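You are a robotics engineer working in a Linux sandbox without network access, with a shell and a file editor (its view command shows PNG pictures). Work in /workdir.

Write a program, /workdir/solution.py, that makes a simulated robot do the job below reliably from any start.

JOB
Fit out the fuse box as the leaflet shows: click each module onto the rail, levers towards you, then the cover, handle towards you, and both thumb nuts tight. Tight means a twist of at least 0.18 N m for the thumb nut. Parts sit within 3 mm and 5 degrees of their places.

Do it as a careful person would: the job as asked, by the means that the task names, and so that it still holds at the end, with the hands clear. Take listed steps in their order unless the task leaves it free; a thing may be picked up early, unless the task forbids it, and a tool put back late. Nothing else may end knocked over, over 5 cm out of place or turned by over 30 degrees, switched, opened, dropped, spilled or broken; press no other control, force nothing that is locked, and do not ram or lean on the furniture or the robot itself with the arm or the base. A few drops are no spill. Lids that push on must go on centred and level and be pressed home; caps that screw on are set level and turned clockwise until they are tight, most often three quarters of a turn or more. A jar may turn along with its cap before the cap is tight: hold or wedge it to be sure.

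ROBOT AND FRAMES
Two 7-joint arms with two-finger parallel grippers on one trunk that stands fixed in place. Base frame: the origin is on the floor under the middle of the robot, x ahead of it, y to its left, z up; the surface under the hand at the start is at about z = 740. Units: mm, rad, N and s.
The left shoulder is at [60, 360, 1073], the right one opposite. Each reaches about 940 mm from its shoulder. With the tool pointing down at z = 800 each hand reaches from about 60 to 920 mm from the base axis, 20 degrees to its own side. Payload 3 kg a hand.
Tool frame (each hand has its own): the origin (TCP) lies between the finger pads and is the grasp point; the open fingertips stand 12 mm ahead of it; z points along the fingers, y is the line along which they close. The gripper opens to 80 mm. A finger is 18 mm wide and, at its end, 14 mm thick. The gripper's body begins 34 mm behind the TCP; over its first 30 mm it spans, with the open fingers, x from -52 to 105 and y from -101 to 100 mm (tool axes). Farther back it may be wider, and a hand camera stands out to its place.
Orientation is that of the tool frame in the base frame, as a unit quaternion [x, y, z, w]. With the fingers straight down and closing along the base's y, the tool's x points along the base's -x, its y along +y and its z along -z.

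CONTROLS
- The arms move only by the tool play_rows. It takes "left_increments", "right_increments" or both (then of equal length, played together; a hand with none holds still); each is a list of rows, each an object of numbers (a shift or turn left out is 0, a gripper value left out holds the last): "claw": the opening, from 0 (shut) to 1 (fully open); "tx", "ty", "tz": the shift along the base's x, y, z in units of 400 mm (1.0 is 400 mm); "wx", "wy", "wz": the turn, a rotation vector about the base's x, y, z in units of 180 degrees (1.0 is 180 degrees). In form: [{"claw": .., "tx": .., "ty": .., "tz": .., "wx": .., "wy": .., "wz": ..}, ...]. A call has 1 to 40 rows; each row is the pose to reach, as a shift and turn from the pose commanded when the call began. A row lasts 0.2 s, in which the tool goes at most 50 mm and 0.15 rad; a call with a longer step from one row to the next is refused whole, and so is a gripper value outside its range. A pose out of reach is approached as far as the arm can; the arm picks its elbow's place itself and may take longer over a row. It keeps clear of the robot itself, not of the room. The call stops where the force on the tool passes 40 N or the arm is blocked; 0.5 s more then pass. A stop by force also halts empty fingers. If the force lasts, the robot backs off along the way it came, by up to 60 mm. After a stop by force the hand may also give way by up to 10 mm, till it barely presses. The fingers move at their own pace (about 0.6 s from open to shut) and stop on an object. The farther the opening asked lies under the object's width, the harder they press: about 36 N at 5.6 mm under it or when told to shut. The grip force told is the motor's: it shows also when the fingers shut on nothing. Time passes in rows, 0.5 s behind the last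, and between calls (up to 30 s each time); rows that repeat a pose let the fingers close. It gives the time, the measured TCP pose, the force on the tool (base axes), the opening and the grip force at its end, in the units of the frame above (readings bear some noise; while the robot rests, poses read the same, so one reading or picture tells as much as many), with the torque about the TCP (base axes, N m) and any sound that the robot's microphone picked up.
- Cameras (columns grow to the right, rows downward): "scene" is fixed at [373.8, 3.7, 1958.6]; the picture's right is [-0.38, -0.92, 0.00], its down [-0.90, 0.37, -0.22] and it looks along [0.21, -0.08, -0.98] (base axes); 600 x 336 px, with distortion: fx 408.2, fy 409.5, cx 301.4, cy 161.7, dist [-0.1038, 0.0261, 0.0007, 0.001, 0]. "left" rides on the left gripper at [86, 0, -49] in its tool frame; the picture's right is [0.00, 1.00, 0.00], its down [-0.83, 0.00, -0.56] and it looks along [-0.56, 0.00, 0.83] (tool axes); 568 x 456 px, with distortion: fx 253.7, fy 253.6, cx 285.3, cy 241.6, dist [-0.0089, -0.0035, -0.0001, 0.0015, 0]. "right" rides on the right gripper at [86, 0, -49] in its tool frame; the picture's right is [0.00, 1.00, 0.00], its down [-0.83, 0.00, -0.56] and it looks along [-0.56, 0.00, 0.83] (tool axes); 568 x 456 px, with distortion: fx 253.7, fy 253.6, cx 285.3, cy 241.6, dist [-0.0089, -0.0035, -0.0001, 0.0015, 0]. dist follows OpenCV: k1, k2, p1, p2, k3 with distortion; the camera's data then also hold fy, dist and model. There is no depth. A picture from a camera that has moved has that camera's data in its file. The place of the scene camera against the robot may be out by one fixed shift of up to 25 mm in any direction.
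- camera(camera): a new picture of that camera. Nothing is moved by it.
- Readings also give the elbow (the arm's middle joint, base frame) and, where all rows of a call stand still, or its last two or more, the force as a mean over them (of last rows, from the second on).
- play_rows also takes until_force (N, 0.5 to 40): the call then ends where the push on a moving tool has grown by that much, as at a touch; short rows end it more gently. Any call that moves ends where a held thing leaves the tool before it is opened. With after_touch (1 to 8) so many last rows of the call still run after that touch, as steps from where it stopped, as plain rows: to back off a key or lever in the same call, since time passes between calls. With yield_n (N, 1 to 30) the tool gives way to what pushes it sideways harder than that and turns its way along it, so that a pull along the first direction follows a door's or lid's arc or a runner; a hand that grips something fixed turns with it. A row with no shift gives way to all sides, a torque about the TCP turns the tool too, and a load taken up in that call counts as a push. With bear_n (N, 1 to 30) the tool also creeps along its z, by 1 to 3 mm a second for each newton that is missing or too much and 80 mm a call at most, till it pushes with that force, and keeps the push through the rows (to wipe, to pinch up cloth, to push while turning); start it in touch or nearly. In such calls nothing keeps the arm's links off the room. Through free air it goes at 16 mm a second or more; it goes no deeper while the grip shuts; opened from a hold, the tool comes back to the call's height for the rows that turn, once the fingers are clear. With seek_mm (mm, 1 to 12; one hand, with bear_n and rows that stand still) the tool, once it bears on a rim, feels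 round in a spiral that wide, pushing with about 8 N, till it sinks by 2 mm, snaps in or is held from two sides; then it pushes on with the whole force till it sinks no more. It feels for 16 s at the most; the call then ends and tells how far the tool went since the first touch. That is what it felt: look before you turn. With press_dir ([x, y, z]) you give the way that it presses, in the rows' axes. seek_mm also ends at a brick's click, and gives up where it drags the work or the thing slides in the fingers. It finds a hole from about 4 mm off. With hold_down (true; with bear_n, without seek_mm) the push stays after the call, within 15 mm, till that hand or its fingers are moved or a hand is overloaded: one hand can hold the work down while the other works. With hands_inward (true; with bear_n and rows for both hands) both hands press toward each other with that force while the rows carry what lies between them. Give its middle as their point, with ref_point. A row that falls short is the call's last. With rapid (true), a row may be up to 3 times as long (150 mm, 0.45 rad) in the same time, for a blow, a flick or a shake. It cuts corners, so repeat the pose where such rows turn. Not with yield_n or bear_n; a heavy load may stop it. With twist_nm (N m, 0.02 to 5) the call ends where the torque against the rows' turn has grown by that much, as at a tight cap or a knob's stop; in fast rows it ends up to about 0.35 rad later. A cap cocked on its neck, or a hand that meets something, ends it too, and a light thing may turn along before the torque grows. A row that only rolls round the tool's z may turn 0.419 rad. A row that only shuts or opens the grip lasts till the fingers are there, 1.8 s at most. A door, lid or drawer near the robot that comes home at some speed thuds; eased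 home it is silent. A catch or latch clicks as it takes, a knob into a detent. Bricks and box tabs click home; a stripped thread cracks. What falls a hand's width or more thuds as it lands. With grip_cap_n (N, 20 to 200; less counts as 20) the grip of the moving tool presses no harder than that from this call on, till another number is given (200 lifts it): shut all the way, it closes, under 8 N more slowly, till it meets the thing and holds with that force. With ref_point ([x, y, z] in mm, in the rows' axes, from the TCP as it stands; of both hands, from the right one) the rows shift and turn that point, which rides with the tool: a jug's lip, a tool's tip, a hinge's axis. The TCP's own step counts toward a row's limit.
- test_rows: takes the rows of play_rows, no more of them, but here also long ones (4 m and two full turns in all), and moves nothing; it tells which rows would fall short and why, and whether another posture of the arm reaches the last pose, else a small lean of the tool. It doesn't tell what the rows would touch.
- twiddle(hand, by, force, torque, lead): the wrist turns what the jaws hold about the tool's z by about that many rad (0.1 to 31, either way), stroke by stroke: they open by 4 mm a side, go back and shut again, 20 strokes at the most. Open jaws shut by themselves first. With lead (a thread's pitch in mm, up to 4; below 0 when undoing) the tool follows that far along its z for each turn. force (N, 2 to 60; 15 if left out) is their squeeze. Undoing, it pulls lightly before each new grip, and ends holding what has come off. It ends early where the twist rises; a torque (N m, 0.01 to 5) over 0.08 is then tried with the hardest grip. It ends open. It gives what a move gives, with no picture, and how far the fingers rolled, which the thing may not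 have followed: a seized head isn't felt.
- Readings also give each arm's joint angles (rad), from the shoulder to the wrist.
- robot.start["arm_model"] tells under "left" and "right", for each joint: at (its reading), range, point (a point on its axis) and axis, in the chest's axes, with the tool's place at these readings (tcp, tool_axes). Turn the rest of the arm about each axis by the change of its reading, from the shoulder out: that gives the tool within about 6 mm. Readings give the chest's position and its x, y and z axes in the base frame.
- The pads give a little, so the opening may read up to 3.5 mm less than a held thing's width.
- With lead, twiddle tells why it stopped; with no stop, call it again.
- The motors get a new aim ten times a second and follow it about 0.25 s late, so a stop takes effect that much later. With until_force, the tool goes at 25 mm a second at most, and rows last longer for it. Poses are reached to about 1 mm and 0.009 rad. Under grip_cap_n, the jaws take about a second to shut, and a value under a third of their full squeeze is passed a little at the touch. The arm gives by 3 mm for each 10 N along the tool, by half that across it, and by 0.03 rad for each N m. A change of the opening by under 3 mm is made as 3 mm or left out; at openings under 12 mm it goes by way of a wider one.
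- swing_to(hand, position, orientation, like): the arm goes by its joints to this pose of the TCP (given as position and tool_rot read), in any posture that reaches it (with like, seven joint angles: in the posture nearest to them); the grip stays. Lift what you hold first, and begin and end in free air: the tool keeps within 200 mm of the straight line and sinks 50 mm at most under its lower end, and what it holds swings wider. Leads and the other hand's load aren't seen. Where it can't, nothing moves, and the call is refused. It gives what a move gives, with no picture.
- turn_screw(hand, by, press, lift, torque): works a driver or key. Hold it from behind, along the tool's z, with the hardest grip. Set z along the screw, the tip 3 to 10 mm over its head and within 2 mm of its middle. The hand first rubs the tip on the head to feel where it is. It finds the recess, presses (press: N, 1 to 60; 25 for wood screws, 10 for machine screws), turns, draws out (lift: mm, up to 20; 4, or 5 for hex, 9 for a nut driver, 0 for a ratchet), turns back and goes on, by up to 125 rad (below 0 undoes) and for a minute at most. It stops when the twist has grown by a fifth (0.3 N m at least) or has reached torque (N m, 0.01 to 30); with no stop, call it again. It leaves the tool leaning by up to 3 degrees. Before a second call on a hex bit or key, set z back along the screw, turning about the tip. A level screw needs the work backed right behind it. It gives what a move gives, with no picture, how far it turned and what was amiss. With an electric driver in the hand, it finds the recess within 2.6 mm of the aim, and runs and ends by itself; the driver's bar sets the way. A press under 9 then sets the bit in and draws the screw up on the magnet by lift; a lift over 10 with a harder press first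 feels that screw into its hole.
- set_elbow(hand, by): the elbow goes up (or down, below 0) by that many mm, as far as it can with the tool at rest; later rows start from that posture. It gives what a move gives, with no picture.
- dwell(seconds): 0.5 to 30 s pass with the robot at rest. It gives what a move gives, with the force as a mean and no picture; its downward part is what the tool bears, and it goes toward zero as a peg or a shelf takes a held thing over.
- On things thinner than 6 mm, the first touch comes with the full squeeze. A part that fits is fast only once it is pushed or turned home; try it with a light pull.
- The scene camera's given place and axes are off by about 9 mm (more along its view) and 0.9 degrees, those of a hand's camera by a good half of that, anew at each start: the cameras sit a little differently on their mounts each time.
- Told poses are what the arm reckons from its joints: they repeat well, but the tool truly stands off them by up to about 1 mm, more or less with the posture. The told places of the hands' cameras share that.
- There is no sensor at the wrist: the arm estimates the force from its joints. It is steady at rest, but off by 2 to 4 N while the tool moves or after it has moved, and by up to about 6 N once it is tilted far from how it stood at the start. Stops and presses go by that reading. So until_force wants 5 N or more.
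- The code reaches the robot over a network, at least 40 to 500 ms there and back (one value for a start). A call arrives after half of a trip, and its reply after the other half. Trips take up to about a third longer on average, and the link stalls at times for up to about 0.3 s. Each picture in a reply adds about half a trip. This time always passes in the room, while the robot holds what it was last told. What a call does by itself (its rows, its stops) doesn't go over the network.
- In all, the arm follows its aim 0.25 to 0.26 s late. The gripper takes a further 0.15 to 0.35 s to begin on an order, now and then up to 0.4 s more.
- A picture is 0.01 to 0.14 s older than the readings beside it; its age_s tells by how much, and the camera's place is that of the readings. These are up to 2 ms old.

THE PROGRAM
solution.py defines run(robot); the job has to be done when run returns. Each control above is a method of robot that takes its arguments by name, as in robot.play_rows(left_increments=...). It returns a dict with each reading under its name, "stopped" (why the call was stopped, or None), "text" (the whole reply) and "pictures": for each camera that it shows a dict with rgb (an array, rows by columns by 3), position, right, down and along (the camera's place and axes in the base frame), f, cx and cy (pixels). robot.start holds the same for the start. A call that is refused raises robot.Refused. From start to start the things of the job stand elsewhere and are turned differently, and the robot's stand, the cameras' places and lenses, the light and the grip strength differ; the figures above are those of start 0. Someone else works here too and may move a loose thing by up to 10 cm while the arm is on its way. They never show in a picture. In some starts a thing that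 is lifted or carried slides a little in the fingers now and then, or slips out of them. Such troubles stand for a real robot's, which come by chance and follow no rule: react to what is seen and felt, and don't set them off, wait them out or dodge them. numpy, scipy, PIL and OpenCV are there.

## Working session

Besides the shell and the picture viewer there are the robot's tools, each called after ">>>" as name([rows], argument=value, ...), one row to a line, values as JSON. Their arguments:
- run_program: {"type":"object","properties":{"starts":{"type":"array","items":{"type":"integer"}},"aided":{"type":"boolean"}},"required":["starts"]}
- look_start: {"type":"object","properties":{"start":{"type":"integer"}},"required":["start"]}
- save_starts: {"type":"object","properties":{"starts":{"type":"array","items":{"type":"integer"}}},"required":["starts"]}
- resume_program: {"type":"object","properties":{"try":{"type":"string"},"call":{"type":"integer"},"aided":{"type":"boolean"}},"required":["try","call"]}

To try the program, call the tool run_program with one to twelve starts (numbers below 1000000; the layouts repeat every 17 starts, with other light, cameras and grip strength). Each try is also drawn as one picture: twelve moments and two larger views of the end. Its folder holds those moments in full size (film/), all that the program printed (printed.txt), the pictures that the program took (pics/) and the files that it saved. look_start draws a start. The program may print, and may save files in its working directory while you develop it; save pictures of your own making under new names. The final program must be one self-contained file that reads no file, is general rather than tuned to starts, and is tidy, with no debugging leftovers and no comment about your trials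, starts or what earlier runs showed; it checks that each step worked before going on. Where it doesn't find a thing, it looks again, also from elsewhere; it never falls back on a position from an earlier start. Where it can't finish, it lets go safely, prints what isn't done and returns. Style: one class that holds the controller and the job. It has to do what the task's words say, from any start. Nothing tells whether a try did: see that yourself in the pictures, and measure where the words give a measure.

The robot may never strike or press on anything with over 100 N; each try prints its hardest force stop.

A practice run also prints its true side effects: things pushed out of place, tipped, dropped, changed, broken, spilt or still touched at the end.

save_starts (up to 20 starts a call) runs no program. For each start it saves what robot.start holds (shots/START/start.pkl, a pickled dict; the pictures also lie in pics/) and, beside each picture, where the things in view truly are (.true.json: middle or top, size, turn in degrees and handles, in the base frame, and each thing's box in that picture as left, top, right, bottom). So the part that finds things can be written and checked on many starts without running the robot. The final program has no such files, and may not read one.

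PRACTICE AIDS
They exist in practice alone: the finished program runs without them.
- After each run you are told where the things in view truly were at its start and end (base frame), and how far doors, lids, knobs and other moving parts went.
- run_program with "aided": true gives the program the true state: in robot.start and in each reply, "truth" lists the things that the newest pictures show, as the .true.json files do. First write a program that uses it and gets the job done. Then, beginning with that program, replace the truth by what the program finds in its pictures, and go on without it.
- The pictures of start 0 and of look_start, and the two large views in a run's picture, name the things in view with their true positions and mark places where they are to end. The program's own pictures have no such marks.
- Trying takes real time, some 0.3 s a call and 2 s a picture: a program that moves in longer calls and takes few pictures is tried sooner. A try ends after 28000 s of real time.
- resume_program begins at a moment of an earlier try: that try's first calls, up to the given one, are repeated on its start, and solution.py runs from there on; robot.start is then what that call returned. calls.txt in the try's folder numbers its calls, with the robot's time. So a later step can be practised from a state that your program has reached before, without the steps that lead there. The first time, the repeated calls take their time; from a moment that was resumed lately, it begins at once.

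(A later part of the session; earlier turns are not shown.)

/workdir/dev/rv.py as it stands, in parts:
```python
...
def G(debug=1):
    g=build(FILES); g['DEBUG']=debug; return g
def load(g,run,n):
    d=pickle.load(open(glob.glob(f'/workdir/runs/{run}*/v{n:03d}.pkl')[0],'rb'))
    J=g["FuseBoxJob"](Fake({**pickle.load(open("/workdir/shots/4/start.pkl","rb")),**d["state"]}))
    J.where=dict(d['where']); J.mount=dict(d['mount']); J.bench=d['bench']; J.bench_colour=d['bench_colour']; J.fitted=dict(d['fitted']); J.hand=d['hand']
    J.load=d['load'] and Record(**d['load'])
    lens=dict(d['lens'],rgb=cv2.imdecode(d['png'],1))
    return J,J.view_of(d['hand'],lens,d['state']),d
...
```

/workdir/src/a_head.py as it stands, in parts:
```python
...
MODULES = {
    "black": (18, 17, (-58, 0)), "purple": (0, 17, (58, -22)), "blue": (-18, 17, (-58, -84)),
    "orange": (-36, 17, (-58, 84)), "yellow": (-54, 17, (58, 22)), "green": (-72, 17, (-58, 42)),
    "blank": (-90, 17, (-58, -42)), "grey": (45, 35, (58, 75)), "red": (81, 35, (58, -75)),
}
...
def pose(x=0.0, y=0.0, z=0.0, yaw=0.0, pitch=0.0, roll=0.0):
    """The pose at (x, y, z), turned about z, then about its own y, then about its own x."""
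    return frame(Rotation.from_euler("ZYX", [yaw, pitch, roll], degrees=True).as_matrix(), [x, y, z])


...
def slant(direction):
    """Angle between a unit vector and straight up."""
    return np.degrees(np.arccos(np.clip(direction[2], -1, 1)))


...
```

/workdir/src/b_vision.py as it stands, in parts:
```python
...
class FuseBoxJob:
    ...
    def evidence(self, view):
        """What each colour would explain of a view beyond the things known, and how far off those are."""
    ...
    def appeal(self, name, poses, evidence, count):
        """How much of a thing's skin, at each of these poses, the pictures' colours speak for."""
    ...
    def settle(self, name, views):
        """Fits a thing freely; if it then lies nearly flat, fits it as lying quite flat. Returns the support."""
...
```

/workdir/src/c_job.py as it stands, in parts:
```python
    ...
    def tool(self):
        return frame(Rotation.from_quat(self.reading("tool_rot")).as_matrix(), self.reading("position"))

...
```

```bash
cd /workdir; sed -n 1167,1237p runs/019_start116/printed.txt | cut -c1-330 | tail -42; cat dev/rv.py
```

```text
      > r [569.9  80.2 808. ] miss [-1.1 -0.  -0.2  0.   0.   0.1] F [1.4 1.1 0.3] w 40.1 
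  plan first nut weighed (2, 2) cpu 199
      0 left part [570.  80. 740.] [0. 0. 1.] grip [ 0.   0.  14.7] w 25 lean 0 yaw -165 posture [506.  25. -91.] cost 0.2
      8 left part [779.  77. 810.] [ 0. -0.  1.] grip [ 0.   0.  14.7] w 25 lean 0 yaw -90 posture [687.  59. -23.] cost 0.79
      > r [568.8  80.2 920. ] miss [-0.2 -0.2  0.4  0.  -0.   0.5] F [-1.5  0.7 -0.3] w 79.9 
      > r [ 400. -560. 1050.] miss [-0.2 -0.4 -0.2  0.1  0.  -0.1] F [-0.2  1.4 -1.1] w 79.9 swing [-0.53 -0.45 -0.    2.58 -0.    1.   -0.53] got [-0.52 -0.45 -0.01  2.58 -0.    1.   -0.53] 
      > l [ 400.4  560.2 1050.1] miss [-0.1  0.2  0.   0.   0.   0. ] F [-1.4  0.9 -0.3] w 39.8 
      > l [570.  80. 920.] miss [ 0.2 -0.4  0.  -0.1 -0.   0.1] F [1.  1.2 1.6] w 39.8 swing [ 0.5   0.3   0.    2.09 -0.    0.75 -2.38] got [ 0.51  0.3  -0.01  2.09  0.01  0.75 -2.38] 
  [v184] left [570.2  79.6 920. ] t 1480.8 cpu 199
    found first nut 0.94 0.4 [569.4  79.6 740.1] [-0.  0.  1.] 135 of 1
      > l [569.4  79.6 799.8] miss [-0.5  0.3  0.1 -0.1  0.1  0.2] F [0.5 0.2 2.1] w 39.8 
  [v185] left [568.9  79.9 799.9] t 1483.8 cpu 199
    found first nut 0.94 0.36 [569.4  80.2 740.1] [0. 0. 1.] 135 of 1
      > l [569.4  80.2 754.8] miss [ 0.6  0.7  0.2  0.3 -0.2 -0.4] F [ 0.5 -0.1  1.3] w 39.8 {'until_force': 8}
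      > l [570.   80.9 755. ] miss [ 0.   0.1  0.1 -0.  -0.   0.1] F [0.6 0.  1.3] w 24.5 
      > l [570.   81.  785.1] miss [ 0.1 -0.2 -0.1  0.   0.   0. ] F [0.7 0.6 0.7] w 24.5 
      > l [570.1  80.8 920. ] miss [-0.1  0.   0.   0.1  0.   0. ] F [2.  0.  0.1] w 24.5 
  plan first nut weighed (3, 2) cpu 200
      0 left part [569.  81. 905.] [ 0. -0.  1.] grip [-0.4 -0.7 15. ] w 25 lean 0 yaw -165 posture [496.  43. -91.] cost 0.0
      6 left part [779.  77. 810.] [0. 0. 1.] grip [-0.4 -0.7 15. ] w 25 lean 0 yaw -150 posture [686.  58. -83.] cost 0.68
      > l [780.1  77.  920. ] miss [-0.2  0.2  0.4 -0.3 -0.1 -0.1] F [1.1 0.1 0.8] w 24.1 swing [ 0.38  0.91  0.    1.07 -0.    1.16 -2.23] got [ 0.4   0.9  -0.04  1.08  0.04  1.16 -2.25] 
      > l [780.1  77.  869.6] miss [ 0.2  0.2 -0.5  0.4 -0.  -0.1] F [1.1 0.5 0.6] w 24.1 
      > l [780.1  77.  846.6] miss [ 0.3 -0.1  0.8 -0.   0.2  0.3] F [2.  0.2 0.5] w 24.1 
  [v186] left [780.4  76.9 847.4] t 1498.5 cpu 200
    grip first nut 0.91 [27, 29, 29, 28, 21, 6, 4, -14, -8, -15, -8, -15] [-1.82  0.24  1.09  0.01 -0.79  0.  ]
    case 0.83 391 [780.95 -63.95 740.75] 0.1
      > l [782.6  77.4 828.5] miss [ 0.1 -0.2  4.7  0.1  0.1  0.2] F [1.2 0.1 1.8] w 24.1 {'until_force': 8} stopped in row 11 (left hand): the force on the tool changed by as much as was asked; the commanded pose now lies on the row's line, as far along as the tool go
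      > l [782.6  77.4 828.5] miss [ 0.  -0.1  4.7 -0.1 -0.5 -0.4] F [0.8 0.4 1.8] w 24.1 {'until_force': 8} stopped in row 3 (left hand): the force on the tool changed by as much as was asked; the commanded pose now lies on the row's line, as far along as the tool got
      > l [782.6  77.3 833.2] miss [-0.1 -0.1 -0.2 -0.   0.1 -0. ] F [-1.1  1.   5.1] w 24.1 {'bear_n': 6}
    nut depth 7.55
      > l [780.6  76.4 829.4] miss [0. 0. 0. 0. 0. 0.] F [2.5 0.3 1.5] w 38.8 twiddle fingers rolled: 6.999 strokes: 3
      > l [780.2  76.7 829.5] miss [0. 0. 0. 0. 0. 0.] F [2.3 0.1 1.3] w 37.7 twiddle fingers rolled: 6.999 strokes: 4
      > l [780.2  76.5 829. ] miss [0. 0. 0. 0. 0. 0.] F [1.6 1.5 2.3] w 37.7 twiddle fingers rolled: 6.999 strokes: 4
      > l [780.6  77.  828. ] miss [0. 0. 0. 0. 0. 0.] F [1.1 1.7 0.7] w 37.7 twiddle fingers rolled: 6.999 strokes: 4
      > l [780.4  76.6 827.3] miss [0. 0. 0. 0. 0. 0.] F [1.5 2.4 0.6] w 37.7 twiddle fingers rolled: 6.999 strokes: 4
      > l [780.3  76.7 827. ] miss [0. 0. 0. 0. 0. 0.] F [0.5 3.  1.2] w 37.7 twiddle fingers rolled: 3.421 strokes: 3 stopped: the twist at the wrist rose to the torque asked for
      > l [780.3  76.7 827. ] miss [0. 0. 0. 0. 0. 0.] F [0.5 3.  1.2] w 40.8 
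      > l [778.   76.7 879.9] miss [0.1 1.1 0.1 0.  0.  0. ] F [-0.1  0.9  0.2] w 40.8 
  [v187] left [778.1  77.8 880. ] t 1697.2 cpu 202
    case 0.91 227 [780.39 -63.27 740.32] 0.08
    seated first nut 0.86 [ 0.13 -0.07 -0.04  0.04  0.    0.  ]
== second nut 1697.2
"""restore a job from a vNNN dump"""
import sys,pickle,numpy as np,cv2,glob
from off import *
from types import SimpleNamespace as Record
FILES=['a_head.py','b_vision.py','c_job.py']
def G(debug=1):
    g=build(FILES); g['DEBUG']=debug; return g
def load(g,run,n):
    d=pickle.load(open(glob.glob(f'/workdir/runs/{run}*/v{n:03d}.pkl')[0],'rb'))
    J=g["FuseBoxJob"](Fake({**pickle.load(open("/workdir/shots/4/start.pkl","rb")),**d["state"]}))
    J.where=dict(d['where']); J.mount=dict(d['mount']); J.bench=d['bench']; J.bench_colour=d['bench_colour']; J.fitted=dict(d['fitted']); J.hand=d['hand']
    J.load=d['load'] and Record(**d['load'])
    lens=dict(d['lens'],rgb=cv2.imdecode(d['png'],1))
    return J,J.view_of(d['hand'],lens,d['state']),d
def sheet(ims,cols,path):
    h,w=ims[0].shape[:2]; ims=list(ims)
    while len(ims)%cols: ims.append(np.zeros_like(ims[0]))
    cv2.imwrite(path,np.vstack([np.hstack(ims[i:i+cols]) for i in range(0,len(ims),cols)]))
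```

```bash
cd /workdir; for f in runs/01[3-9]*/printed.txt; do if grep -q "twiddle" $f; then echo "== $f"; grep "twiddle\|nut depth\|seated .* nut" $f | sed -e 's/miss \[[^]]*\]//' -e 's/stopped: the twist at the wrist rose to the torque asked for/TORQUE/' | cut -c1-170; fi; done | head -170; ls runs/019_start116 | head -20; tail -5 runs/019_start116/calls.txt
```

```text
== runs/013_start51/printed.txt
    nut depth 6.15
      > l [674.8 -30.1 823.6]  F [-0.3 -0.3  1.1] w 38.9 twiddle fingers rolled: 13.998 strokes: 6
      > l [674.8 -30.1 823.6]  F [ 0.3 -0.3  0.4] w 38.7 twiddle fingers rolled: 13.998 strokes: 6
      > l [674.8 -30.1 823.6]  F [ 0.5 -0.1  1.9] w 37.8 twiddle fingers rolled: 9.896 strokes: 5 TORQUE
    seated first nut 0.79 [ 0.34  0.23 -0.28  0.06 -0.09  0.  ]
== runs/013_start61/printed.txt
    nut depth 6.16
      > l [639.4  75.  824.1]  F [-1.4  0.7 -1. ] w 37.8 twiddle fingers rolled: 13.998 strokes: 6
      > l [639.4  75.  824.1]  F [-2.1  0.  -0.2] w 37.8 twiddle fingers rolled: 13.998 strokes: 6
      > l [639.4  75.  824.1]  F [-1.1 -0.1 -1.3] w 36.9 twiddle fingers rolled: 10.577 strokes: 6 TORQUE
    seated first nut 0.78 [ 0.02  0.25 -0.11  0.02 -0.03  0.  ]
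    nut depth 6.38
      > r [ 639.8 -203.9  823.5]  F [ 2.7  0.4 -1.3] w 39.7 twiddle fingers rolled: 13.998 strokes: 6
      > r [ 639.8 -203.9  823.5]  F [ 2.7  0.6 -0.3] w 38.8 twiddle fingers rolled: 13.998 strokes: 6
      > r [ 639.8 -203.9  823.5]  F [ 1.2  2.6 -0.6] w 37.8 twiddle fingers rolled: 10.193 strokes: 7 TORQUE
    seated second nut 0.75 [-0.06 -0.11 -0.11  0.03  0.07  0.  ]
== runs/014_start69/printed.txt
    nut depth 6.52
      > l [710.2 147.5 823.8]  F [-0.5 -2.1  0.9] w 39.9 twiddle fingers rolled: 13.998 strokes: 6
      > l [710.2 147.5 823.8]  F [ 0.  -1.7  1.2] w 38.8 twiddle fingers rolled: 13.998 strokes: 6
      > l [710.2 147.5 823.8]  F [-1.1 -0.9  2.2] w 37.7 twiddle fingers rolled: 10.594 strokes: 7 TORQUE
    seated first nut 0.94 [-0.49 -0.25  0.24  0.07 -0.03  0.  ]
    nut depth 5.92
      > r [ 709.8 -132.3  824.1]  F [0.4 1.2 0.6] w 37.8 twiddle fingers rolled: 13.998 strokes: 6
      > r [ 709.8 -132.3  824.1]  F [0.6 2.1 0.7] w 37.8 twiddle fingers rolled: 13.998 strokes: 6
      > r [ 709.8 -132.3  824.1]  F [-0.4  1.7  1.4] w 37.8 twiddle fingers rolled: 10.472 strokes: 6 TORQUE
    seated second nut 0.94 [ 0.04 -0.03 -0.03 -0.01 -0.07 -0.  ]
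== runs/014_start80/printed.txt
    nut depth 5.39
      > r [711.  -65.6 824.9]  F [-0.3 -0.9  0.5] w 39.4 twiddle fingers rolled: 13.998 strokes: 6
      > r [711.  -65.6 824.9]  F [ 0.2 -0.8  0.6] w 40.0 twiddle fingers rolled: 13.998 strokes: 6
      > r [711.  -65.6 824.9]  F [ 0.7 -1.2  1. ] w 39.8 twiddle fingers rolled: 11.048 strokes: 6 TORQUE
    seated first nut 0.94 [ 0.14  0.67  0.08 -0.    0.05  0.  ]
    nut depth 8.39
      > r [ 711.5 -346.   824.4]  F [ 0.5 -1.   0.3] w 37.8 twiddle fingers rolled: 13.998 strokes: 5
== runs/016_start100/printed.txt
    nut depth 6.5
      > r [674.8 -30.7 829.7]  F [-0.9  1.7 -1.2] w 39.5 twiddle fingers rolled: 6.999 strokes: 4
      > r [674.9 -30.5 829.7]  F [-0.7  0.6 -1.2] w 39.5 twiddle fingers rolled: 6.999 strokes: 4
      > r [674.9 -30.5 829.8]  F [0.5 0.3 0.4] w 40.0 twiddle fingers rolled: 6.999 strokes: 4
      > r [674.7 -30.4 829.2]  F [-0.1 -0.3 -1.1] w 39.5 twiddle fingers rolled: 6.999 strokes: 4
      > r [675.  -30.9 828.8]  F [ 0.   0.2 -0.4] w 38.7 twiddle fingers rolled: 6.999 strokes: 3
      > r [674.8 -30.6 828.4]  F [-0.3  1.7 -0.2] w 36.9 twiddle fingers rolled: 2.705 strokes: 3 TORQUE
      > r [674.5 -30.6 829. ]  F [0.6 0.8 0.1] w 37.7 twiddle fingers rolled: -6.999 strokes: 4
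      > r [674.5 -30.7 829.3]  F [ 0.   0.5 -0.7] w 37.7 twiddle fingers rolled: -6.999 strokes: 3
      > r [674.4 -30.7 830. ]  F [ 0.6  0.8 -0.5] w 37.7 twiddle fingers rolled: -6.999 strokes: 4
      > r [674.2 -30.5 831.3]  F [ 0.6  0.7 -1. ] w 37.7 twiddle fingers rolled: -6.999 strokes: 4
      > r [673.6 -30.3 831.7]  F [-0.1  1.  -0.2] w 37.7 twiddle fingers rolled: -6.999 strokes: 4
      > r [674.1 -30.3 837.4]  F [-0.6  0.2 -0.2] w 23.7 twiddle fingers rolled: -4.538 strokes: 2 stopped: it has come off its thread and is still held
    nut depth 5.93
      > r [673.8 -30.1 833.8]  F [-0.6  0.  -0.1] w 37.7 twiddle fingers rolled: 6.999 strokes: 4
      > r [673.6 -30.2 833.8]  F [-0.7  0.7 -0.5] w 37.7 twiddle fingers rolled: 6.999 strokes: 4
      > r [673.8 -30.2 833.1]  F [-0.4  0.4 -0.6] w 37.7 twiddle fingers rolled: 6.999 strokes: 4
      > r [674.1 -30.2 832.4]  F [ 0.9  0.5 -1. ] w 37.7 twiddle fingers rolled: 6.999 strokes: 4
      > r [674.  -30.  831.5]  F [-1.3  0.7 -0.3] w 37.7 twiddle fingers rolled: 6.999 strokes: 3
      > r [674.  -29.8 831.5]  F [-0.7  0.5 -0.9] w 37.7 twiddle fingers rolled: 3.386 strokes: 4 TORQUE
    seated first nut 0.93 [ 0.13 -0.63  0.08  0.11 -0.    0.  ]
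    nut depth 5.53
      > r [ 674.5 -310.6  829. ]  F [-1.2  0.4 -1.1] w 37.7 twiddle fingers rolled: 6.999 strokes: 3
      > r [ 674.5 -310.7  828.3]  F [-1.1 -0.2 -0.2] w 37.7 twiddle fingers rolled: 6.999 strokes: 4
      > r [ 675.3 -310.7  828.1]  F [-0.8  0.3  0.6] w 37.7 twiddle fingers rolled: 6.999 strokes: 4
      > r [ 674.5 -310.5  828.3]  F [0.7 1.  0.1] w 37.7 twiddle fingers rolled: 6.999 strokes: 4
      > r [ 674.4 -310.5  828. ]  F [-0.9  1.8 -1.2] w 37.7 twiddle fingers rolled: 6.999 strokes: 3
      > r [ 674.3 -310.6  827.4]  F [-0.2 -0.2 -1.7] w 36.9 twiddle fingers rolled: 3.246 strokes: 3 TORQUE
      > r [ 674.  -310.6  827.9]  F [ 0.2  0.6 -2.1] w 37.7 twiddle fingers rolled: -6.999 strokes: 4
      > r [ 673.8 -311.   828.5]  F [-0.8  0.3 -1.1] w 37.7 twiddle fingers rolled: -6.999 strokes: 3
      > r [ 674.2 -310.9  829.2]  F [-0.8  0.4 -0.6] w 37.7 twiddle fingers rolled: -6.999 strokes: 4
      > r [ 674.2 -310.5  830.4]  F [ 1.1  0.8 -0.8] w 37.7 twiddle fingers rolled: -6.999 strokes: 4
      > r [ 673.2 -310.1  831.7]  F [ 0.5  1.  -0.4] w 37.7 twiddle fingers rolled: -6.999 strokes: 4
      > r [ 674.2 -310.4  837.8]  F [-1.5 -0.1 -0.5] w 23.7 twiddle fingers rolled: -4.538 strokes: 2 stopped: it has come off its thread and is still held
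    nut depth 6.34
      > r [ 674.6 -310.5  830.8]  F [ 1.1  0.4 -0.8] w 37.7 twiddle fingers rolled: 6.999 strokes: 3
      > r [ 674.2 -310.8  830.9]  F [ 1.  -0.2 -2.6] w 37.7 twiddle fingers rolled: 6.999 strokes: 4
      > r [ 674.2 -310.6  830.7]  F [-1.4  0.8 -0.5] w 37.7 twiddle fingers rolled: 6.999 strokes: 4
      > r [ 674.3 -310.7  830.4]  F [ 0.5  1.2 -0.4] w 37.7 twiddle fingers rolled: 6.999 strokes: 3
      > r [ 674.3 -310.8  830.3]  F [ 0.2  0.2 -1.2] w 37.7 twiddle fingers rolled: 6.999 strokes: 4
      > r [ 674.2 -310.4  829.7]  F [-0.5  1.8 -0.7] w 37.4 twiddle fingers rolled: 3.822 strokes: 4 TORQUE
      > r [ 674.3 -309.7  829.8]  F [-2.1  0.8 -0.7] w 38.5 twiddle fingers rolled: -0.035 strokes: 2 TORQUE
      > r [ 673.4 -309.6  830.7]  F [-0.1  0.8  0.5] w 37.7 twiddle fingers rolled: -6.999 strokes: 4
      > r [ 673.3 -310.4  831.8]  F [ 0.2  1.1 -1.8] w 37.7 twiddle fingers rolled: -6.999 strokes: 4
      > r [ 673.9 -310.2  833.3]  F [-0.5  2.1 -1. ] w 37.7 twiddle fingers rolled: -6.999 strokes: 3
      > r [ 673.6 -309.8  834.2]  F [ 0.   2.8 -1.4] w 37.7 twiddle fingers rolled: -6.999 strokes: 4
      > r [ 673.2 -310.1  834.7]  F [ 0.6  2.4 -1. ] w 37.7 twiddle fingers rolled: -6.999 strokes: 4
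      > r [ 674.2 -309.9  840.9]  F [-1.   1.4 -1.2] w 23.7 twiddle fingers rolled: -5.236 strokes: 3 stopped: it has come off its thread and is still held
    nut depth 5.85
      > r [ 673.2 -309.5  832.7]  F [-1.2 -0.1 -0.3] w 37.7 twiddle fingers rolled: 6.999 strokes: 3
      > r [ 674.2 -310.3  833.2]  F [-0.2  0.2 -0.7] w 37.7 twiddle fingers rolled: 6.999 strokes: 4
      > r [ 673.6 -309.9  833.1]  F [-2.1  0.9 -0.4] w 37.7 twiddle fingers rolled: 6.999 strokes: 4
      > r [ 673.6 -310.3  833.9]  F [-1.2  1.1 -0.7] w 37.4 twiddle fingers rolled: 6.999 strokes: 3
      > r [ 673.9 -309.5  832.9]  F [-1.   0.2  0.4] w 37.4 twiddle fingers rolled: 6.999 strokes: 4
      > r [ 674.1 -309.5  833.4]  F [-0.4 -0.2 -1.9] w 36.7 twiddle fingers rolled: 3.037 strokes: 4 TORQUE
      > r [ 673.9 -309.6  833.3]  F [ 0.4  0.4 -0.2] w 37.2 twiddle fingers rolled: -0.227 strokes: 2 TORQUE
      > r [ 673.3 -310.7  834.1]  F [-0.5  0.9 -0.2] w 37.4 twiddle fingers rolled: -6.999 strokes: 4
      > r [ 673.6 -310.2  835.1]  F [-0.8  1.1 -0.9] w 37.4 twiddle fingers rolled: -6.999 strokes: 4
      > r [ 673.3 -309.8  836.2]  F [0.1 0.9 0. ] w 37.4 twiddle fingers rolled: -6.999 strokes: 4
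      > r [ 673.  -310.1  838.1]  F [-0.6  0.8 -0.6] w 37.4 twiddle fingers rolled: -6.999 strokes: 3
      > r [ 673.4 -309.4  839. ]  F [-0.6 -0.8 -0.3] w 37.4 twiddle fingers rolled: -6.999 strokes: 4
      > r [ 673.1 -308.7  845.5]  F [ 0.6  0.2 -0.1] w 23.4 twiddle fingers rolled: -6.999 strokes: 4 stopped: it has come off its thread and is still held
    nut depth 6.53
      > r [ 672.6 -311.4  840.8]  F [-0.6  2.2 -1.1] w 36.4 twiddle fingers rolled: 6.999 strokes: 3
      > r [ 673.  -312.9  843.4]  F [0.1 0.9 0.7] w 0.0 twiddle fingers rolled: 4.154 strokes: 3 stopped: the grip shut on nothing
      > r [ 673.  -312.9  843.4]  F [-0.1  1.   0.7] w 0.0 twiddle fingers rolled: 0.0 strokes: 0 stopped: the jaws are shut, and hold nothing
      > r [ 673.  -312.9  843.4]  F [0.  0.6 0.6] w 0.0 twiddle fingers rolled: 0.0 strokes: 0 stopped: the jaws are shut, and hold nothing
      > r [ 673.  -312.9  843.4]  F [0.1 0.8 0.9] w 0.0 twiddle fingers rolled: 0.0 strokes: 0 stopped: the jaws are shut, and hold nothing
      > r [ 673.  -312.9  843.4]  F [0.1 0.8 0.6] w 0.0 twiddle fingers rolled: 0.0 strokes: 0 stopped: the jaws are shut, and hold nothing
      > r [ 673.  -312.9  843.4]  F [0.3 0.8 0.6] w 0.0 twiddle fingers rolled: 0.0 strokes: 0 stopped: the jaws are shut, and hold nothing
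      > r [ 673.  -312.9  843.4]  F [0.2 0.9 0.6] w 0.0 twiddle fingers rolled: 0.0 strokes: 0 stopped: the jaws are shut, and hold nothing
      > r [ 673.  -312.9  843.4]  F [0.  0.8 0.6] w 0.0 twiddle fingers rolled: 0.0 strokes: 0 stopped: the jaws are shut, and hold nothing
      > r [ 673.  -312.9  843.4]  F [0.1 0.7 0.8] w 0.0 twiddle fingers rolled: 0.0 strokes: 0 stopped: the jaws are shut, and hold nothing
      > r [ 673.  -312.9  843.4]  F [0.1 0.7 0.6] w 0.0 twiddle fingers rolled: 0.0 strokes: 0 stopped: the jaws are shut, and hold nothing
      > r [ 673.  -312.9  843.4]  F [0.2 0.8 0.6] w 0.0 twiddle fingers rolled: 0.0 strokes: 0 stopped: the jaws are shut, and hold nothing
      > r [ 673.  -312.9  843.4]  F [0.1 0.8 0.7] w 0.0 twiddle fingers rolled: 0.0 strokes: 0 stopped: the jaws are shut, and hold nothing
      > r [ 673.  -312.9  843.4]  F [0.  0.9 0.6] w 0.0 twiddle fingers rolled: 0.0 strokes: 0 stopped: the jaws are shut, and hold nothing
      > r [ 673.  -312.9  843.4]  F [0.2 0.8 0.8] w 0.0 twiddle fingers rolled: 0.0 strokes: 0 stopped: the jaws are shut, and hold nothing
      > r [ 673.  -312.9  843.4]  F [0.1 0.8 0.5] w 0.0 twiddle fingers rolled: 0.0 strokes: 0 stopped: the jaws are shut, and hold nothing
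      > r [ 673.  -312.9  843.4]  F [0.1 0.8 0.6] w 0.0 twiddle fingers rolled: 0.0 strokes: 0 stopped: the jaws are shut, and hold nothing
      > r [ 673.  -312.9  843.4]  F [0.2 0.7 0.7] w 0.0 twiddle fingers rolled: 0.0 strokes: 0 stopped: the jaws are shut, and hold nothing
      > r [ 673.  -312.9  843.4]  F [0.  0.6 0.5] w 0.0 twiddle fingers rolled: 0.0 strokes: 0 stopped: the jaws are shut, and hold nothing
      > r [ 673.  -312.9  843.4]  F [0.  0.6 0.5] w 0.0 twiddle fingers rolled: 0.0 strokes: 0 stopped: the jaws are shut, and hold nothing
      > r [ 673.  -312.9  843.4]  F [0.1 0.7 0.5] w 0.0 twiddle fingers rolled: 0.0 strokes: 0 stopped: the jaws are shut, and hold nothing
      > r [ 673.  -312.9  843.4]  F [0.  0.7 0.8] w 0.0 twiddle fingers rolled: 0.0 strokes: 0 stopped: the jaws are shut, and hold nothing
      > r [ 673.  -312.9  843.4]  F [0.  0.6 0.5] w 0.0 twiddle fingers rolled: 0.0 strokes: 0 stopped: the jaws are shut, and hold nothing
      > r [ 673.  -312.9  843.4]  F [0.  0.7 0.7] w 0.0 twiddle fingers rolled: 0.0 strokes: 0 stopped: the jaws are shut, and hold nothing
      > r [ 673.  -312.9  843.4]  F [0.1 0.7 0.7] w 0.0 twiddle fingers rolled: 0.0 strokes: 0 stopped: the jaws are shut, and hold nothing
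== runs/016_start90/printed.txt
    nut depth 5.6
      > r [674.1 -30.2 828.5]  F [ 1.1  0.4 -0.3] w 39.9 twiddle fingers rolled: 6.999 strokes: 4
      > r [673.9 -30.2 827.6]  F [ 0.3  2.2 -0.5] w 37.8 twiddle fingers rolled: 6.999 strokes: 4
      > r [673.9 -30.2 827.4]  F [0.3 2.3 0. ] w 37.8 twiddle fingers rolled: 6.999 strokes: 3
      > r [673.5 -30.  827.2]  F [-0.8  4.  -0.3] w 37.8 twiddle fingers rolled: 6.999 strokes: 4
      > r [673.5 -29.9 825.8]  F [-0.8  1.5 -1.3] w 37.8 twiddle fingers rolled: 6.999 strokes: 4
      > r [673.4 -29.7 826. ]  F [-0.9  0.6 -0.2] w 37.2 twiddle fingers rolled: 3.037 strokes: 4 TORQUE
      > r [673.4 -30.3 827.2]  F [ 0.9  2.  -2.2] w 37.8 twiddle fingers rolled: -6.999 strokes: 5
      > r [673.4 -30.  828.3]  F [1.8 1.9 0.6] w 37.8 twiddle fingers rolled: -6.999 strokes: 4
      > r [672.6 -30.  830. ]  F [-0.2  1.3 -1.1] w 37.8 twiddle fingers rolled: -6.999 strokes: 3
      > r [673.  -29.7 831.1]  F [ 0.6  1.4 -1. ] w 37.8 twiddle fingers rolled: -6.999 strokes: 4
      > r [672.7 -29.3 831.6]  F [0.8 1.8 1. ] w 37.8 twiddle fingers rolled: -6.999 strokes: 4
      > r [673.8 -30.  838.2]  F [ 0.4  2.2 -1.9] w 23.7 twiddle fingers rolled: -5.585 strokes: 3 stopped: it has come off its thread and is still held
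    nut depth 7.91
      > r [672.7 -28.6 831.4]  F [ 0.6 -0.9  0.1] w 37.8 twiddle fingers rolled: 6.999 strokes: 3
      > r [672.6 -29.7 830.7]  F [-0.1  0.7  0.1] w 37.8 twiddle fingers rolled: 6.999 strokes: 4
      > r [673.7 -30.2 830.4]  F [2.5 1.5 0.1] w 37.8 twiddle fingers rolled: 6.999 strokes: 4
      > r [672.6 -30.1 829.8]  F [ 2.6  2.1 -2. ] w 37.8 twiddle fingers rolled: 6.999 strokes: 3
      > r [672.3 -30.5 828.9]  F [ 0.3  2.6 -0.2] w 37.8 twiddle fingers rolled: 6.999 strokes: 4
      > r [672.6 -29.6 828.9]  F [0.7 1.  0.6] w 36.9 twiddle fingers rolled: 3.543 strokes: 4 TORQUE
    seated first nut 0.94 [ 0.21  0.85 -0.11 -0.01 -0.04 -0.  ]
    nut depth 5.74
      > r [ 674.5 -310.   830. ]  F [-0.2  2.   1.1] w 38.7 twiddle fingers rolled: 6.999 strokes: 3
      > r [ 674.5 -310.   830. ]  F [-1.5  0.4  1. ] w 38.7 twiddle fingers rolled: 6.999 strokes: 4
      > r [ 674.3 -310.3  829.2]  F [-0.8  2.3  1.7] w 37.8 twiddle fingers rolled: 6.999 strokes: 4
      > r [ 674.1 -310.3  829.3]  F [ 1.9  0.1 -0.7] w 37.8 twiddle fingers rolled: 6.999 strokes: 4
      > r [ 674.  -309.8  828.4]  F [ 0.5  0.7 -0.7] w 37.8 twiddle fingers rolled: 6.999 strokes: 3
      > r [ 674.  -310.2  828.2]  F [ 1.1  2.2 -2. ] w 37.2 twiddle fingers rolled: 3.246 strokes: 3 TORQUE
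      > r [ 674.5 -310.2  828.1]  F [-1.1  2.  -0.3] w 37.5 twiddle fingers rolled: -0.227 strokes: 2 TORQUE
      > r [ 673.6 -310.   828.5]  F [0.2 2.9 0.9] w 37.8 twiddle fingers rolled: -6.999 strokes: 3
      > r [ 674.2 -309.3  829.6]  F [ 0.6  1.1 -1.7] w 37.8 twiddle fingers rolled: -6.999 strokes: 4
      > r [ 673.6 -310.   830.1]  F [ 0.5 -0.3  0.7] w 37.8 twiddle fingers rolled: -6.999 strokes: 4
      > r [ 673.7 -310.1  831.3]  F [ 1.   2.  -1.2] w 37.8 twiddle fingers rolled: -6.999 strokes: 4
      > r [ 673.9 -310.   831.8]  F [ 1.9  0.1 -1.4] w 37.8 twiddle fingers rolled: -6.999 strokes: 4
      > r [ 673.  -310.   837.9]  F [ 3.3  2.6 -0.3] w 23.7 twiddle fingers rolled: -4.014 strokes: 2 stopped: it has come off its thread and is still held
    nut depth 8.58
      > r [ 673.5 -309.9  833.2]  F [-2.7  2.3  0. ] w 37.8 twiddle fingers rolled: 6.999 strokes: 3
      > r [ 673.5 -310.1  832.7]  F [0.1 1.2 0.2] w 37.8 twiddle fingers rolled: 6.999 strokes: 4
      > r [ 673.7 -309.9  832.5]  F [-0.2  0.9  1.8] w 37.8 twiddle fingers rolled: 6.999 strokes: 4
      > r [ 673.7 -310.1  831.5]  F [-0.3  3.1 -1.6] w 37.8 twiddle fingers rolled: 6.999 strokes: 3
      > r [ 673.7 -309.7  831. ]  F [ 1.7  1.6 -1.7] w 37.8 twiddle fingers rolled: 6.999 strokes: 4
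      > r [ 673.4 -310.   830.3]  F [-1.   1.4  0.6] w 37.8 twiddle fingers rolled: 6.999 strokes: 4
      > r [ 673.5 -310.1  830.5]  F [-0.6  1.6  0.4] w 36.9 twiddle fingers rolled: 1.745 strokes: 3 TORQUE
      > r [ 673.4 -310.   831. ]  F [-0.1  1.7 -1.3] w 37.8 twiddle fingers rolled: -6.999 strokes: 4
calls.txt
film
film.png
pics
printed.txt
solution.py
v001.pkl
v002.pkl
v003.pkl
v004.pkl
v005.pkl
v006.pkl
v007.pkl
v008.pkl
v009.pkl
v010.pkl
v011.pkl
v012.pkl
v013.pkl
v014.pkl
841 1924.6 s play_rows
842 1926.3 s play_rows
843 1926.6 s camera
844 1928.3 s play_rows
845 1931.3 s swing_to
```

```bash
cd /workdir; for f in runs/01[7-9]*/printed.txt runs/016_start97/printed.txt; do if grep -q "twiddle" $f; then echo "== $f"; grep "twiddle\|nut depth\|seated .* nut\|grip .* nut" $f | sed -e 's/miss \[[^]]*\]//' -e 's/stopped: the twist at the wrist rose to the torque asked for/TORQUE/' -e 's/twiddle fingers//' | cut -c1-150 | head -20; fi; done; grep -n "twiddle" runs/019_start116/calls.txt | tail -12
```

```text
== runs/019_start106/printed.txt
    grip first nut 0.89 [24, 24, 24, 23, 18, -13, -10, -8, 1, -5, 0, -13] [-0.57  0.2   0.02  0.02 -0.63  0.  ]
    nut depth 5.76
      > l [780.2 147.6 827.7]  F [ 1.3 -1.1  1.7] w 39.8  rolled: 6.999 strokes: 4
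      > l [780.2 146.8 827.7]  F [ 1.1 -1.   0.5] w 39.4  rolled: 6.999 strokes: 4
      > l [779.8 147.7 826.8]  F [ 0.5 -0.7  1.4] w 38.8  rolled: 6.999 strokes: 4
      > l [781.  147.1 825.9]  F [ 0.9 -1.   2.4] w 37.8  rolled: 6.999 strokes: 3
      > l [780.6 147.  825.1]  F [ 1.7 -0.7  1.1] w 37.8  rolled: 6.999 strokes: 4
      > l [780.8 147.1 824.4]  F [ 1.1 -0.1  1.3] w 37.6  rolled: 3.718 strokes: 5 TORQUE
    seated first nut 0.92 [ 0.22  0.05  0.22 -0.   -0.1   0.  ]
    grip second nut 0.91 [26, 27, 27, 24, 15, 3, 9, -10, -7, -1, -10, -1] [-0.33 -0.17  0.35 -0.01 -0.69 -0.  ]
    nut depth 5.57
      > r [ 781.2 -133.4  829.1]  F [-1.  -1.1 -0.2] w 39.2  rolled: 6.999 strokes: 4
      > r [ 780.5 -132.7  828.2]  F [-1.1 -1.7 -0.1] w 38.9  rolled: 6.999 strokes: 3
      > r [ 780.8 -132.9  827.3]  F [-0.9 -1.1  0.6] w 39.1  rolled: 6.999 strokes: 4
      > r [ 779.7 -133.7  826.7]  F [-0.8 -2.5 -1.3] w 37.9  rolled: 6.999 strokes: 4
      > r [ 780.2 -133.5  825.8]  F [-0.5 -0.8 -0.7] w 37.9  rolled: 6.999 strokes: 4
      > r [ 780.6 -133.5  826.1]  F [-0.7 -1.2  0. ] w 37.2  rolled: 3.403 strokes: 4 TORQUE
    seated second nut 0.87 [ 0.16  0.08  0.19 -0.03 -0.08  0.  ]
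== runs/019_start108/printed.txt
    grip first nut 0.91 [22, 28, 30, 28, 20, 7, 5, -17, -14, -6, -5, -14] [-2.42  0.01  1.91  0.01 -0.88  0.  ]
    grip first nut 0.91 [28, 27, 27, 24, 25, 9, -10, 2, -9, -12, -10, -7] [-0.31  0.23 -0.2   0.    0.09  0.  ]
    nut depth 7.19
      > l [780.   76.5 828. ]  F [ 0.5  0.5 -0.5] w 39.4  rolled: 6.999 strokes: 3
      > l [780.7  76.7 826.5]  F [ 1.1 -0.1  0.4] w 39.4  rolled: 6.999 strokes: 4
      > l [781.1  76.3 825.2]  F [ 0.8  0.5 -0.9] w 39.4  rolled: 6.999 strokes: 4
      > l [780.7  76.2 824.6]  F [ 0.1  0.5 -1.1] w 40.2  rolled: 6.999 strokes: 4
      > l [780.8  76.3 824.6]  F [-0.2  0.7 -1. ] w 39.4  rolled: 6.999 strokes: 4
      > l [780.9  76.5 824.5]  F [-0.1  0.4  0.2] w 38.9  rolled: 2.635 strokes: 3 TORQUE
    seated first nut 0.88 [-0.16  0.06  0.18 -0.08  0.03 -0.  ]
    grip second nut 0.91 [13, 20, 20, 19, 14, 5, -17, -3, -13, -16, -11, -11] [-2.68  0.    2.2  -0.01 -1.   -0.  ]
    nut depth 4.61
      > r [ 780.9 -202.8  827.2]  F [-0.2 -0.5 -1.2] w 38.9  rolled: 6.999 strokes: 3
      > r [ 781.  -203.1  826.6]  F [-0.7 -0.7 -1.3] w 37.8  rolled: 6.999 strokes: 4
      > r [ 781.  -203.2  825.1]  F [-0.1 -0.4 -1.5] w 37.8  rolled: 6.999 strokes: 4
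      > r [ 780.3 -203.4  823.5]  F [ 0.2 -0.6 -1. ] w 37.8  rolled: 6.999 strokes: 4
      > r [ 780.7 -203.8  822.8]  F [-1.1 -0.1 -0.4] w 37.8  rolled: 6.999 strokes: 4
      > r [ 779.6 -203.2  822.9]  F [ 0.2 -1.5 -1. ] w 37.8  rolled: 3.246 strokes: 3 TORQUE
    seated second nut 0.82 [-1.24  0.37 -0.71 -0.04 -0.15  0.  ]
== runs/019_start116/printed.txt
    grip first nut 0.91 [30, 32, 32, 30, 31, 1, 6, 1, 3, 13, -8, -4] [-1.27  0.13  0.29  0.   -0.72  0.  ]
    grip first nut 0.91 [27, 29, 29, 28, 21, 6, 4, -14, -8, -15, -8, -15] [-1.82  0.24  1.09  0.01 -0.79  0.  ]
    nut depth 7.55
      > l [780.6  76.4 829.4]  F [2.5 0.3 1.5] w 38.8  rolled: 6.999 strokes: 3
      > l [780.2  76.7 829.5]  F [2.3 0.1 1.3] w 37.7  rolled: 6.999 strokes: 4
      > l [780.2  76.5 829. ]  F [1.6 1.5 2.3] w 37.7  rolled: 6.999 strokes: 4
      > l [780.6  77.  828. ]  F [1.1 1.7 0.7] w 37.7  rolled: 6.999 strokes: 4
      > l [780.4  76.6 827.3]  F [1.5 2.4 0.6] w 37.7  rolled: 6.999 strokes: 4
      > l [780.3  76.7 827. ]  F [0.5 3.  1.2] w 37.7  rolled: 3.421 strokes: 3 TORQUE
    seated first nut 0.86 [ 0.13 -0.07 -0.04  0.04  0.    0.  ]
    grip second nut 0.91 [30, 30, 30, 27, 1, 28, -12, 2, -11, -6, -14, -9] [-0.24  0.14 -0.18  0.01  0.01  0.  ]
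    nut depth 7.1
      > r [ 780.2 -202.6  828.5]  F [-0.4 -1.9  0.6] w 37.7  rolled: 6.999 strokes: 3
      > r [ 780.1 -203.5  825.5]  F [ 0.4 -1.4 -1.1] w 37.7  rolled: 6.999 strokes: 4
      > r [ 780.3 -203.4  823.9]  F [-0.5 -0.6  0.3] w 37.7  rolled: 6.999 strokes: 4
      > r [ 780.7 -203.3  822.1]  F [ 0.  -1.2 -1.6] w 37.1  rolled: 6.999 strokes: 4
      > r [ 779.9 -204.3  821.8]  F [ 0.2 -3.   1.9] w 57.5  rolled: 5.794 strokes: 6 TORQUE
    seated second nut 0.83 [ 0.39 -0.02  0.3  -0.   -0.08  0.  ]
== runs/016_start97/printed.txt
    grip first nut 0.87 [20, 21, 19, 16, 19, -3, 21, -2, -4, 7, 21, -11] [-1.29  0.34  0.72  0.04 -0.72  0.  ]
    nut depth 8.31
      > r [710.5 -64.9 828. ]  F [-0.6 -1.9 -0.2] w 39.5  rolled: 6.999 strokes: 4
      > r [710.5 -64.6 827. ]  F [ 0.2 -2.8  0.5] w 39.5  rolled: 6.999 strokes: 4
      > r [709.7 -64.6 825.6]  F [ 0.4 -2.1  1.4] w 40.2  rolled: 6.999 strokes: 4
      > r [710.2 -64.6 823.8]  F [ 1.4 -2.9 -1.2] w 40.0  rolled: 6.999 strokes: 4
      > r [710.  -64.6 822.7]  F [ 0.6 -1.9  1.5] w 39.0  rolled: 6.999 strokes: 3
      > r [709.5 -64.6 822.2]  F [ 0.6 -2.8 -0.3] w 37.5  rolled: 1.868 strokes: 4 TORQUE
    seated first nut 0.94 [ 0.32 -0.39  0.08 -0.01 -0.02  0.  ]
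    grip second nut 0.91 [21, 21, 20, 22, 10, -2, -9, -10, -15, -17, -16, -16] [-0.82  0.33  1.1   0.03  0.15 -0.  ]
    nut depth 6.59
      > r [ 710.7 -344.5  828.6]  F [ 0.6 -2.6  0.8] w 37.8  rolled: 6.999 strokes: 3
      > r [ 710.4 -344.5  827.2]  F [ 0.5 -1.4 -0.5] w 37.8  rolled: 6.999 strokes: 4
      > r [ 710.4 -344.7  825.9]  F [ 0.9 -1.9  0.7] w 37.8  rolled: 6.999 strokes: 4
      > r [ 709.8 -344.1  824.5]  F [ 1.2 -2.1  0.3] w 37.8  rolled: 6.999 strokes: 4
      > r [ 709.9 -344.8  823.4]  F [ 1.7 -1.5  0.2] w 37.8  rolled: 6.999 strokes: 3
      > r [ 709.6 -344.6  822.5]  F [ 0.1 -2.2  1.4] w 37.0  rolled: 3.246 strokes: 3 TORQUE
    seated second nut 0.94 [-0.78 -0.77  0.07 -0.02 -0.06  0.  ]
807:807 1535.9 s twiddle
808:808 1574.3 s twiddle
809:809 1604.8 s twiddle
810:810 1635.3 s twiddle
811:811 1666.6 s twiddle
812:812 1693.9 s twiddle
836:836 1766.3 s twiddle
837:837 1804.6 s twiddle
838:838 1834.9 s twiddle
839:839 1865.3 s twiddle
840:840 1923.2 s twiddle
```

```bash
cd /workdir/dev; export OMP_NUM_THREADS=1 OPENBLAS_NUM_THREADS=1; cat > flip.py <<'EOF'
import re,sys,glob
from rv import *
g=G(0); globals().update({k:g[k] for k in ('MODULES','pose','slant','support')})
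for run in sys.argv[1:]:
    L=open(f'/workdir/runs/{run}/printed.txt').read().split('\n')
    seen=set()
    for a,b in zip(L,L[1:]):
        m=re.match(r'  \[v(\d+)\]',a); f=re.match(r'    found (\w+) ',b)
        if not(m and f and f[1] in MODULES and f[1]!='blank'): continue
        name=f[1]; J,v,d=load(g,run,int(m[1]))
        if name not in J.where: continue
        key=(name,tuple((v.tool[:3,3]/20).round()))
        if key in seen: continue
        seen.add(key)
        noted=J.where.pop(name); ev=[J.evidence(v)]
        J.where[name]=noted; e0=J.settle(name,[v]); at=J.where[name]
        c=J.appeal(name,np.array([at,at@pose(yaw=180)]),ev,2000)
        J.where[name]=at@pose(yaw=180); e1=J.settle(name,[v])
        print(run,m[1],name,'z',round(v.tool[2,3]),'slant',round(slant(at[:3,2])),'col %.3f diff %.3f'%(c[0],c[0]-c[1]),'edge %.2f diff %.2f'%(e0,e0-e1),flush=True)
EOF
(python flip.py 019_start106 019_start108 016_start90 016_start100 > /tmp/flip1.txt &  python flip.py 019_start111 019_start116 016_start97 016_start89 014_start73 014_start83 > /tmp/flip2.txt; wait); cat /tmp/flip1.txt /tmp/flip2.txt | awk '{print $11, $0}' | sort -n | cut -d' ' -f2- | head -50; cat /tmp/flip?.txt | wc -l
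```

```text
019_start111 264 grey z 804 slant 90 col 0.279 diff -0.022 edge 0.88 diff -0.00
016_start100 084 grey z 807 slant 90 col 0.276 diff -0.009 edge 0.85 diff 0.12
019_start111 088 grey z 805 slant 90 col 0.296 diff -0.009 edge 0.90 diff -0.01
016_start97 086 red z 920 slant 90 col -0.820 diff -0.005 edge 0.01 diff 0.00
016_start100 117 grey z 920 slant 92 col -0.060 diff -0.001 edge 0.06 diff -0.09
016_start97 085 red z 920 slant 90 col 0.327 diff 0.000 edge 0.94 diff 0.00
019_start116 153 red z 804 slant 90 col -0.944 diff 0.001 edge 0.01 diff -0.00
019_start108 104 grey z 787 slant 90 col 0.471 diff 0.005 edge 0.89 diff 0.03
016_start100 067 grey z 920 slant 90 col 0.499 diff 0.007 edge 0.94 diff 0.08
016_start100 083 grey z 920 slant 90 col 0.472 diff 0.011 edge 0.94 diff 0.06
016_start97 078 grey z 787 slant 90 col 0.329 diff 0.012 edge 0.84 diff 0.00
019_start106 072 grey z 787 slant 90 col 0.370 diff 0.012 edge 0.93 diff 0.03
019_start108 101 grey z 819 slant 90 col 0.439 diff 0.017 edge 0.93 diff 0.04
014_start83 075 red z 920 slant 93 col 0.496 diff 0.020 edge 0.97 diff 0.03
016_start100 068 grey z 808 slant 90 col 0.318 diff 0.021 edge 0.86 diff 0.15
016_start97 075 grey z 809 slant 90 col 0.469 diff 0.021 edge 0.83 diff 0.04
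019_start106 071 grey z 920 slant 90 col 0.370 diff 0.021 edge 0.91 diff -0.04
016_start97 072 grey z 920 slant 90 col 0.515 diff 0.022 edge 0.95 diff 0.01
016_start97 077 grey z 920 slant 90 col 0.424 diff 0.022 edge 0.96 diff 0.02
016_start97 073 grey z 920 slant 90 col 0.520 diff 0.023 edge 0.95 diff 0.04
019_start108 085 grey z 801 slant 90 col 0.500 diff 0.023 edge 0.88 diff 0.02
019_start108 100 grey z 920 slant 90 col 0.515 diff 0.023 edge 0.95 diff 0.02
019_start108 107 grey z 847 slant 0 col 0.380 diff 0.023 edge 0.81 diff 0.08
016_start97 074 grey z 920 slant 90 col 0.538 diff 0.024 edge 0.95 diff 0.08
014_start83 073 red z 804 slant 90 col 0.484 diff 0.025 edge 0.86 diff 0.05
019_start106 075 grey z 846 slant 0 col 0.402 diff 0.028 edge 0.91 diff 0.11
019_start108 084 grey z 920 slant 90 col 0.509 diff 0.028 edge 0.96 diff 0.03
019_start116 152 red z 920 slant 90 col 0.548 diff 0.028 edge 0.96 diff 0.05
014_start83 076 red z 784 slant 90 col 0.387 diff 0.029 edge 0.95 diff 0.07
016_start90 062 grey z 920 slant 90 col 0.479 diff 0.029 edge 0.96 diff 0.02
016_start97 102 red z 800 slant 90 col 0.507 diff 0.029 edge 0.88 diff 0.03
019_start106 074 grey z 920 slant 0 col 0.374 diff 0.029 edge 0.95 diff 0.12
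014_start83 072 red z 920 slant 90 col 0.553 diff 0.030 edge 0.95 diff 0.07
016_start90 063 grey z 788 slant 90 col 0.409 diff 0.030 edge 0.92 diff 0.02
016_start100 055 green z 853 slant 0 col 0.081 diff 0.031 edge 0.95 diff 0.13
016_start97 101 red z 920 slant 90 col 0.562 diff 0.031 edge 0.96 diff 0.04
019_start108 103 grey z 920 slant 90 col 0.510 diff 0.032 edge 0.90 diff -0.05
014_start83 070 red z 920 slant 90 col 0.551 diff 0.034 edge 0.95 diff 0.04
016_start97 104 red z 920 slant 90 col 0.557 diff 0.034 edge 0.96 diff 0.01
014_start83 062 grey z 920 slant 90 col 0.525 diff 0.035 edge 0.92 diff 0.09
014_start83 071 red z 921 slant 90 col 0.556 diff 0.035 edge 0.96 diff 0.04
019_start111 199 grey z 920 slant 90 col 0.533 diff 0.035 edge 0.87 diff -0.00
016_start100 126 red z 920 slant 90 col 0.550 diff 0.036 edge 0.94 diff 0.03
019_start106 099 red z 919 slant 90 col 0.562 diff 0.036 edge 0.96 diff 0.01
016_start100 131 red z 920 slant 90 col 0.564 diff 0.037 edge 0.96 diff 0.02
016_start90 061 grey z 920 slant 93 col 0.324 diff 0.038 edge 0.50 diff -0.01
019_start116 148 grey z 852 slant 0 col 0.127 diff 0.038 edge 0.86 diff 0.14
016_start100 127 red z 920 slant 90 col 0.557 diff 0.039 edge 0.96 diff 0.04
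019_start111 087 grey z 920 slant 90 col 0.545 diff 0.040 edge 0.89 diff 0.03
016_start97 105 red z 787 slant 90 col 0.494 diff 0.044 edge 0.93 diff 0.06
299
```

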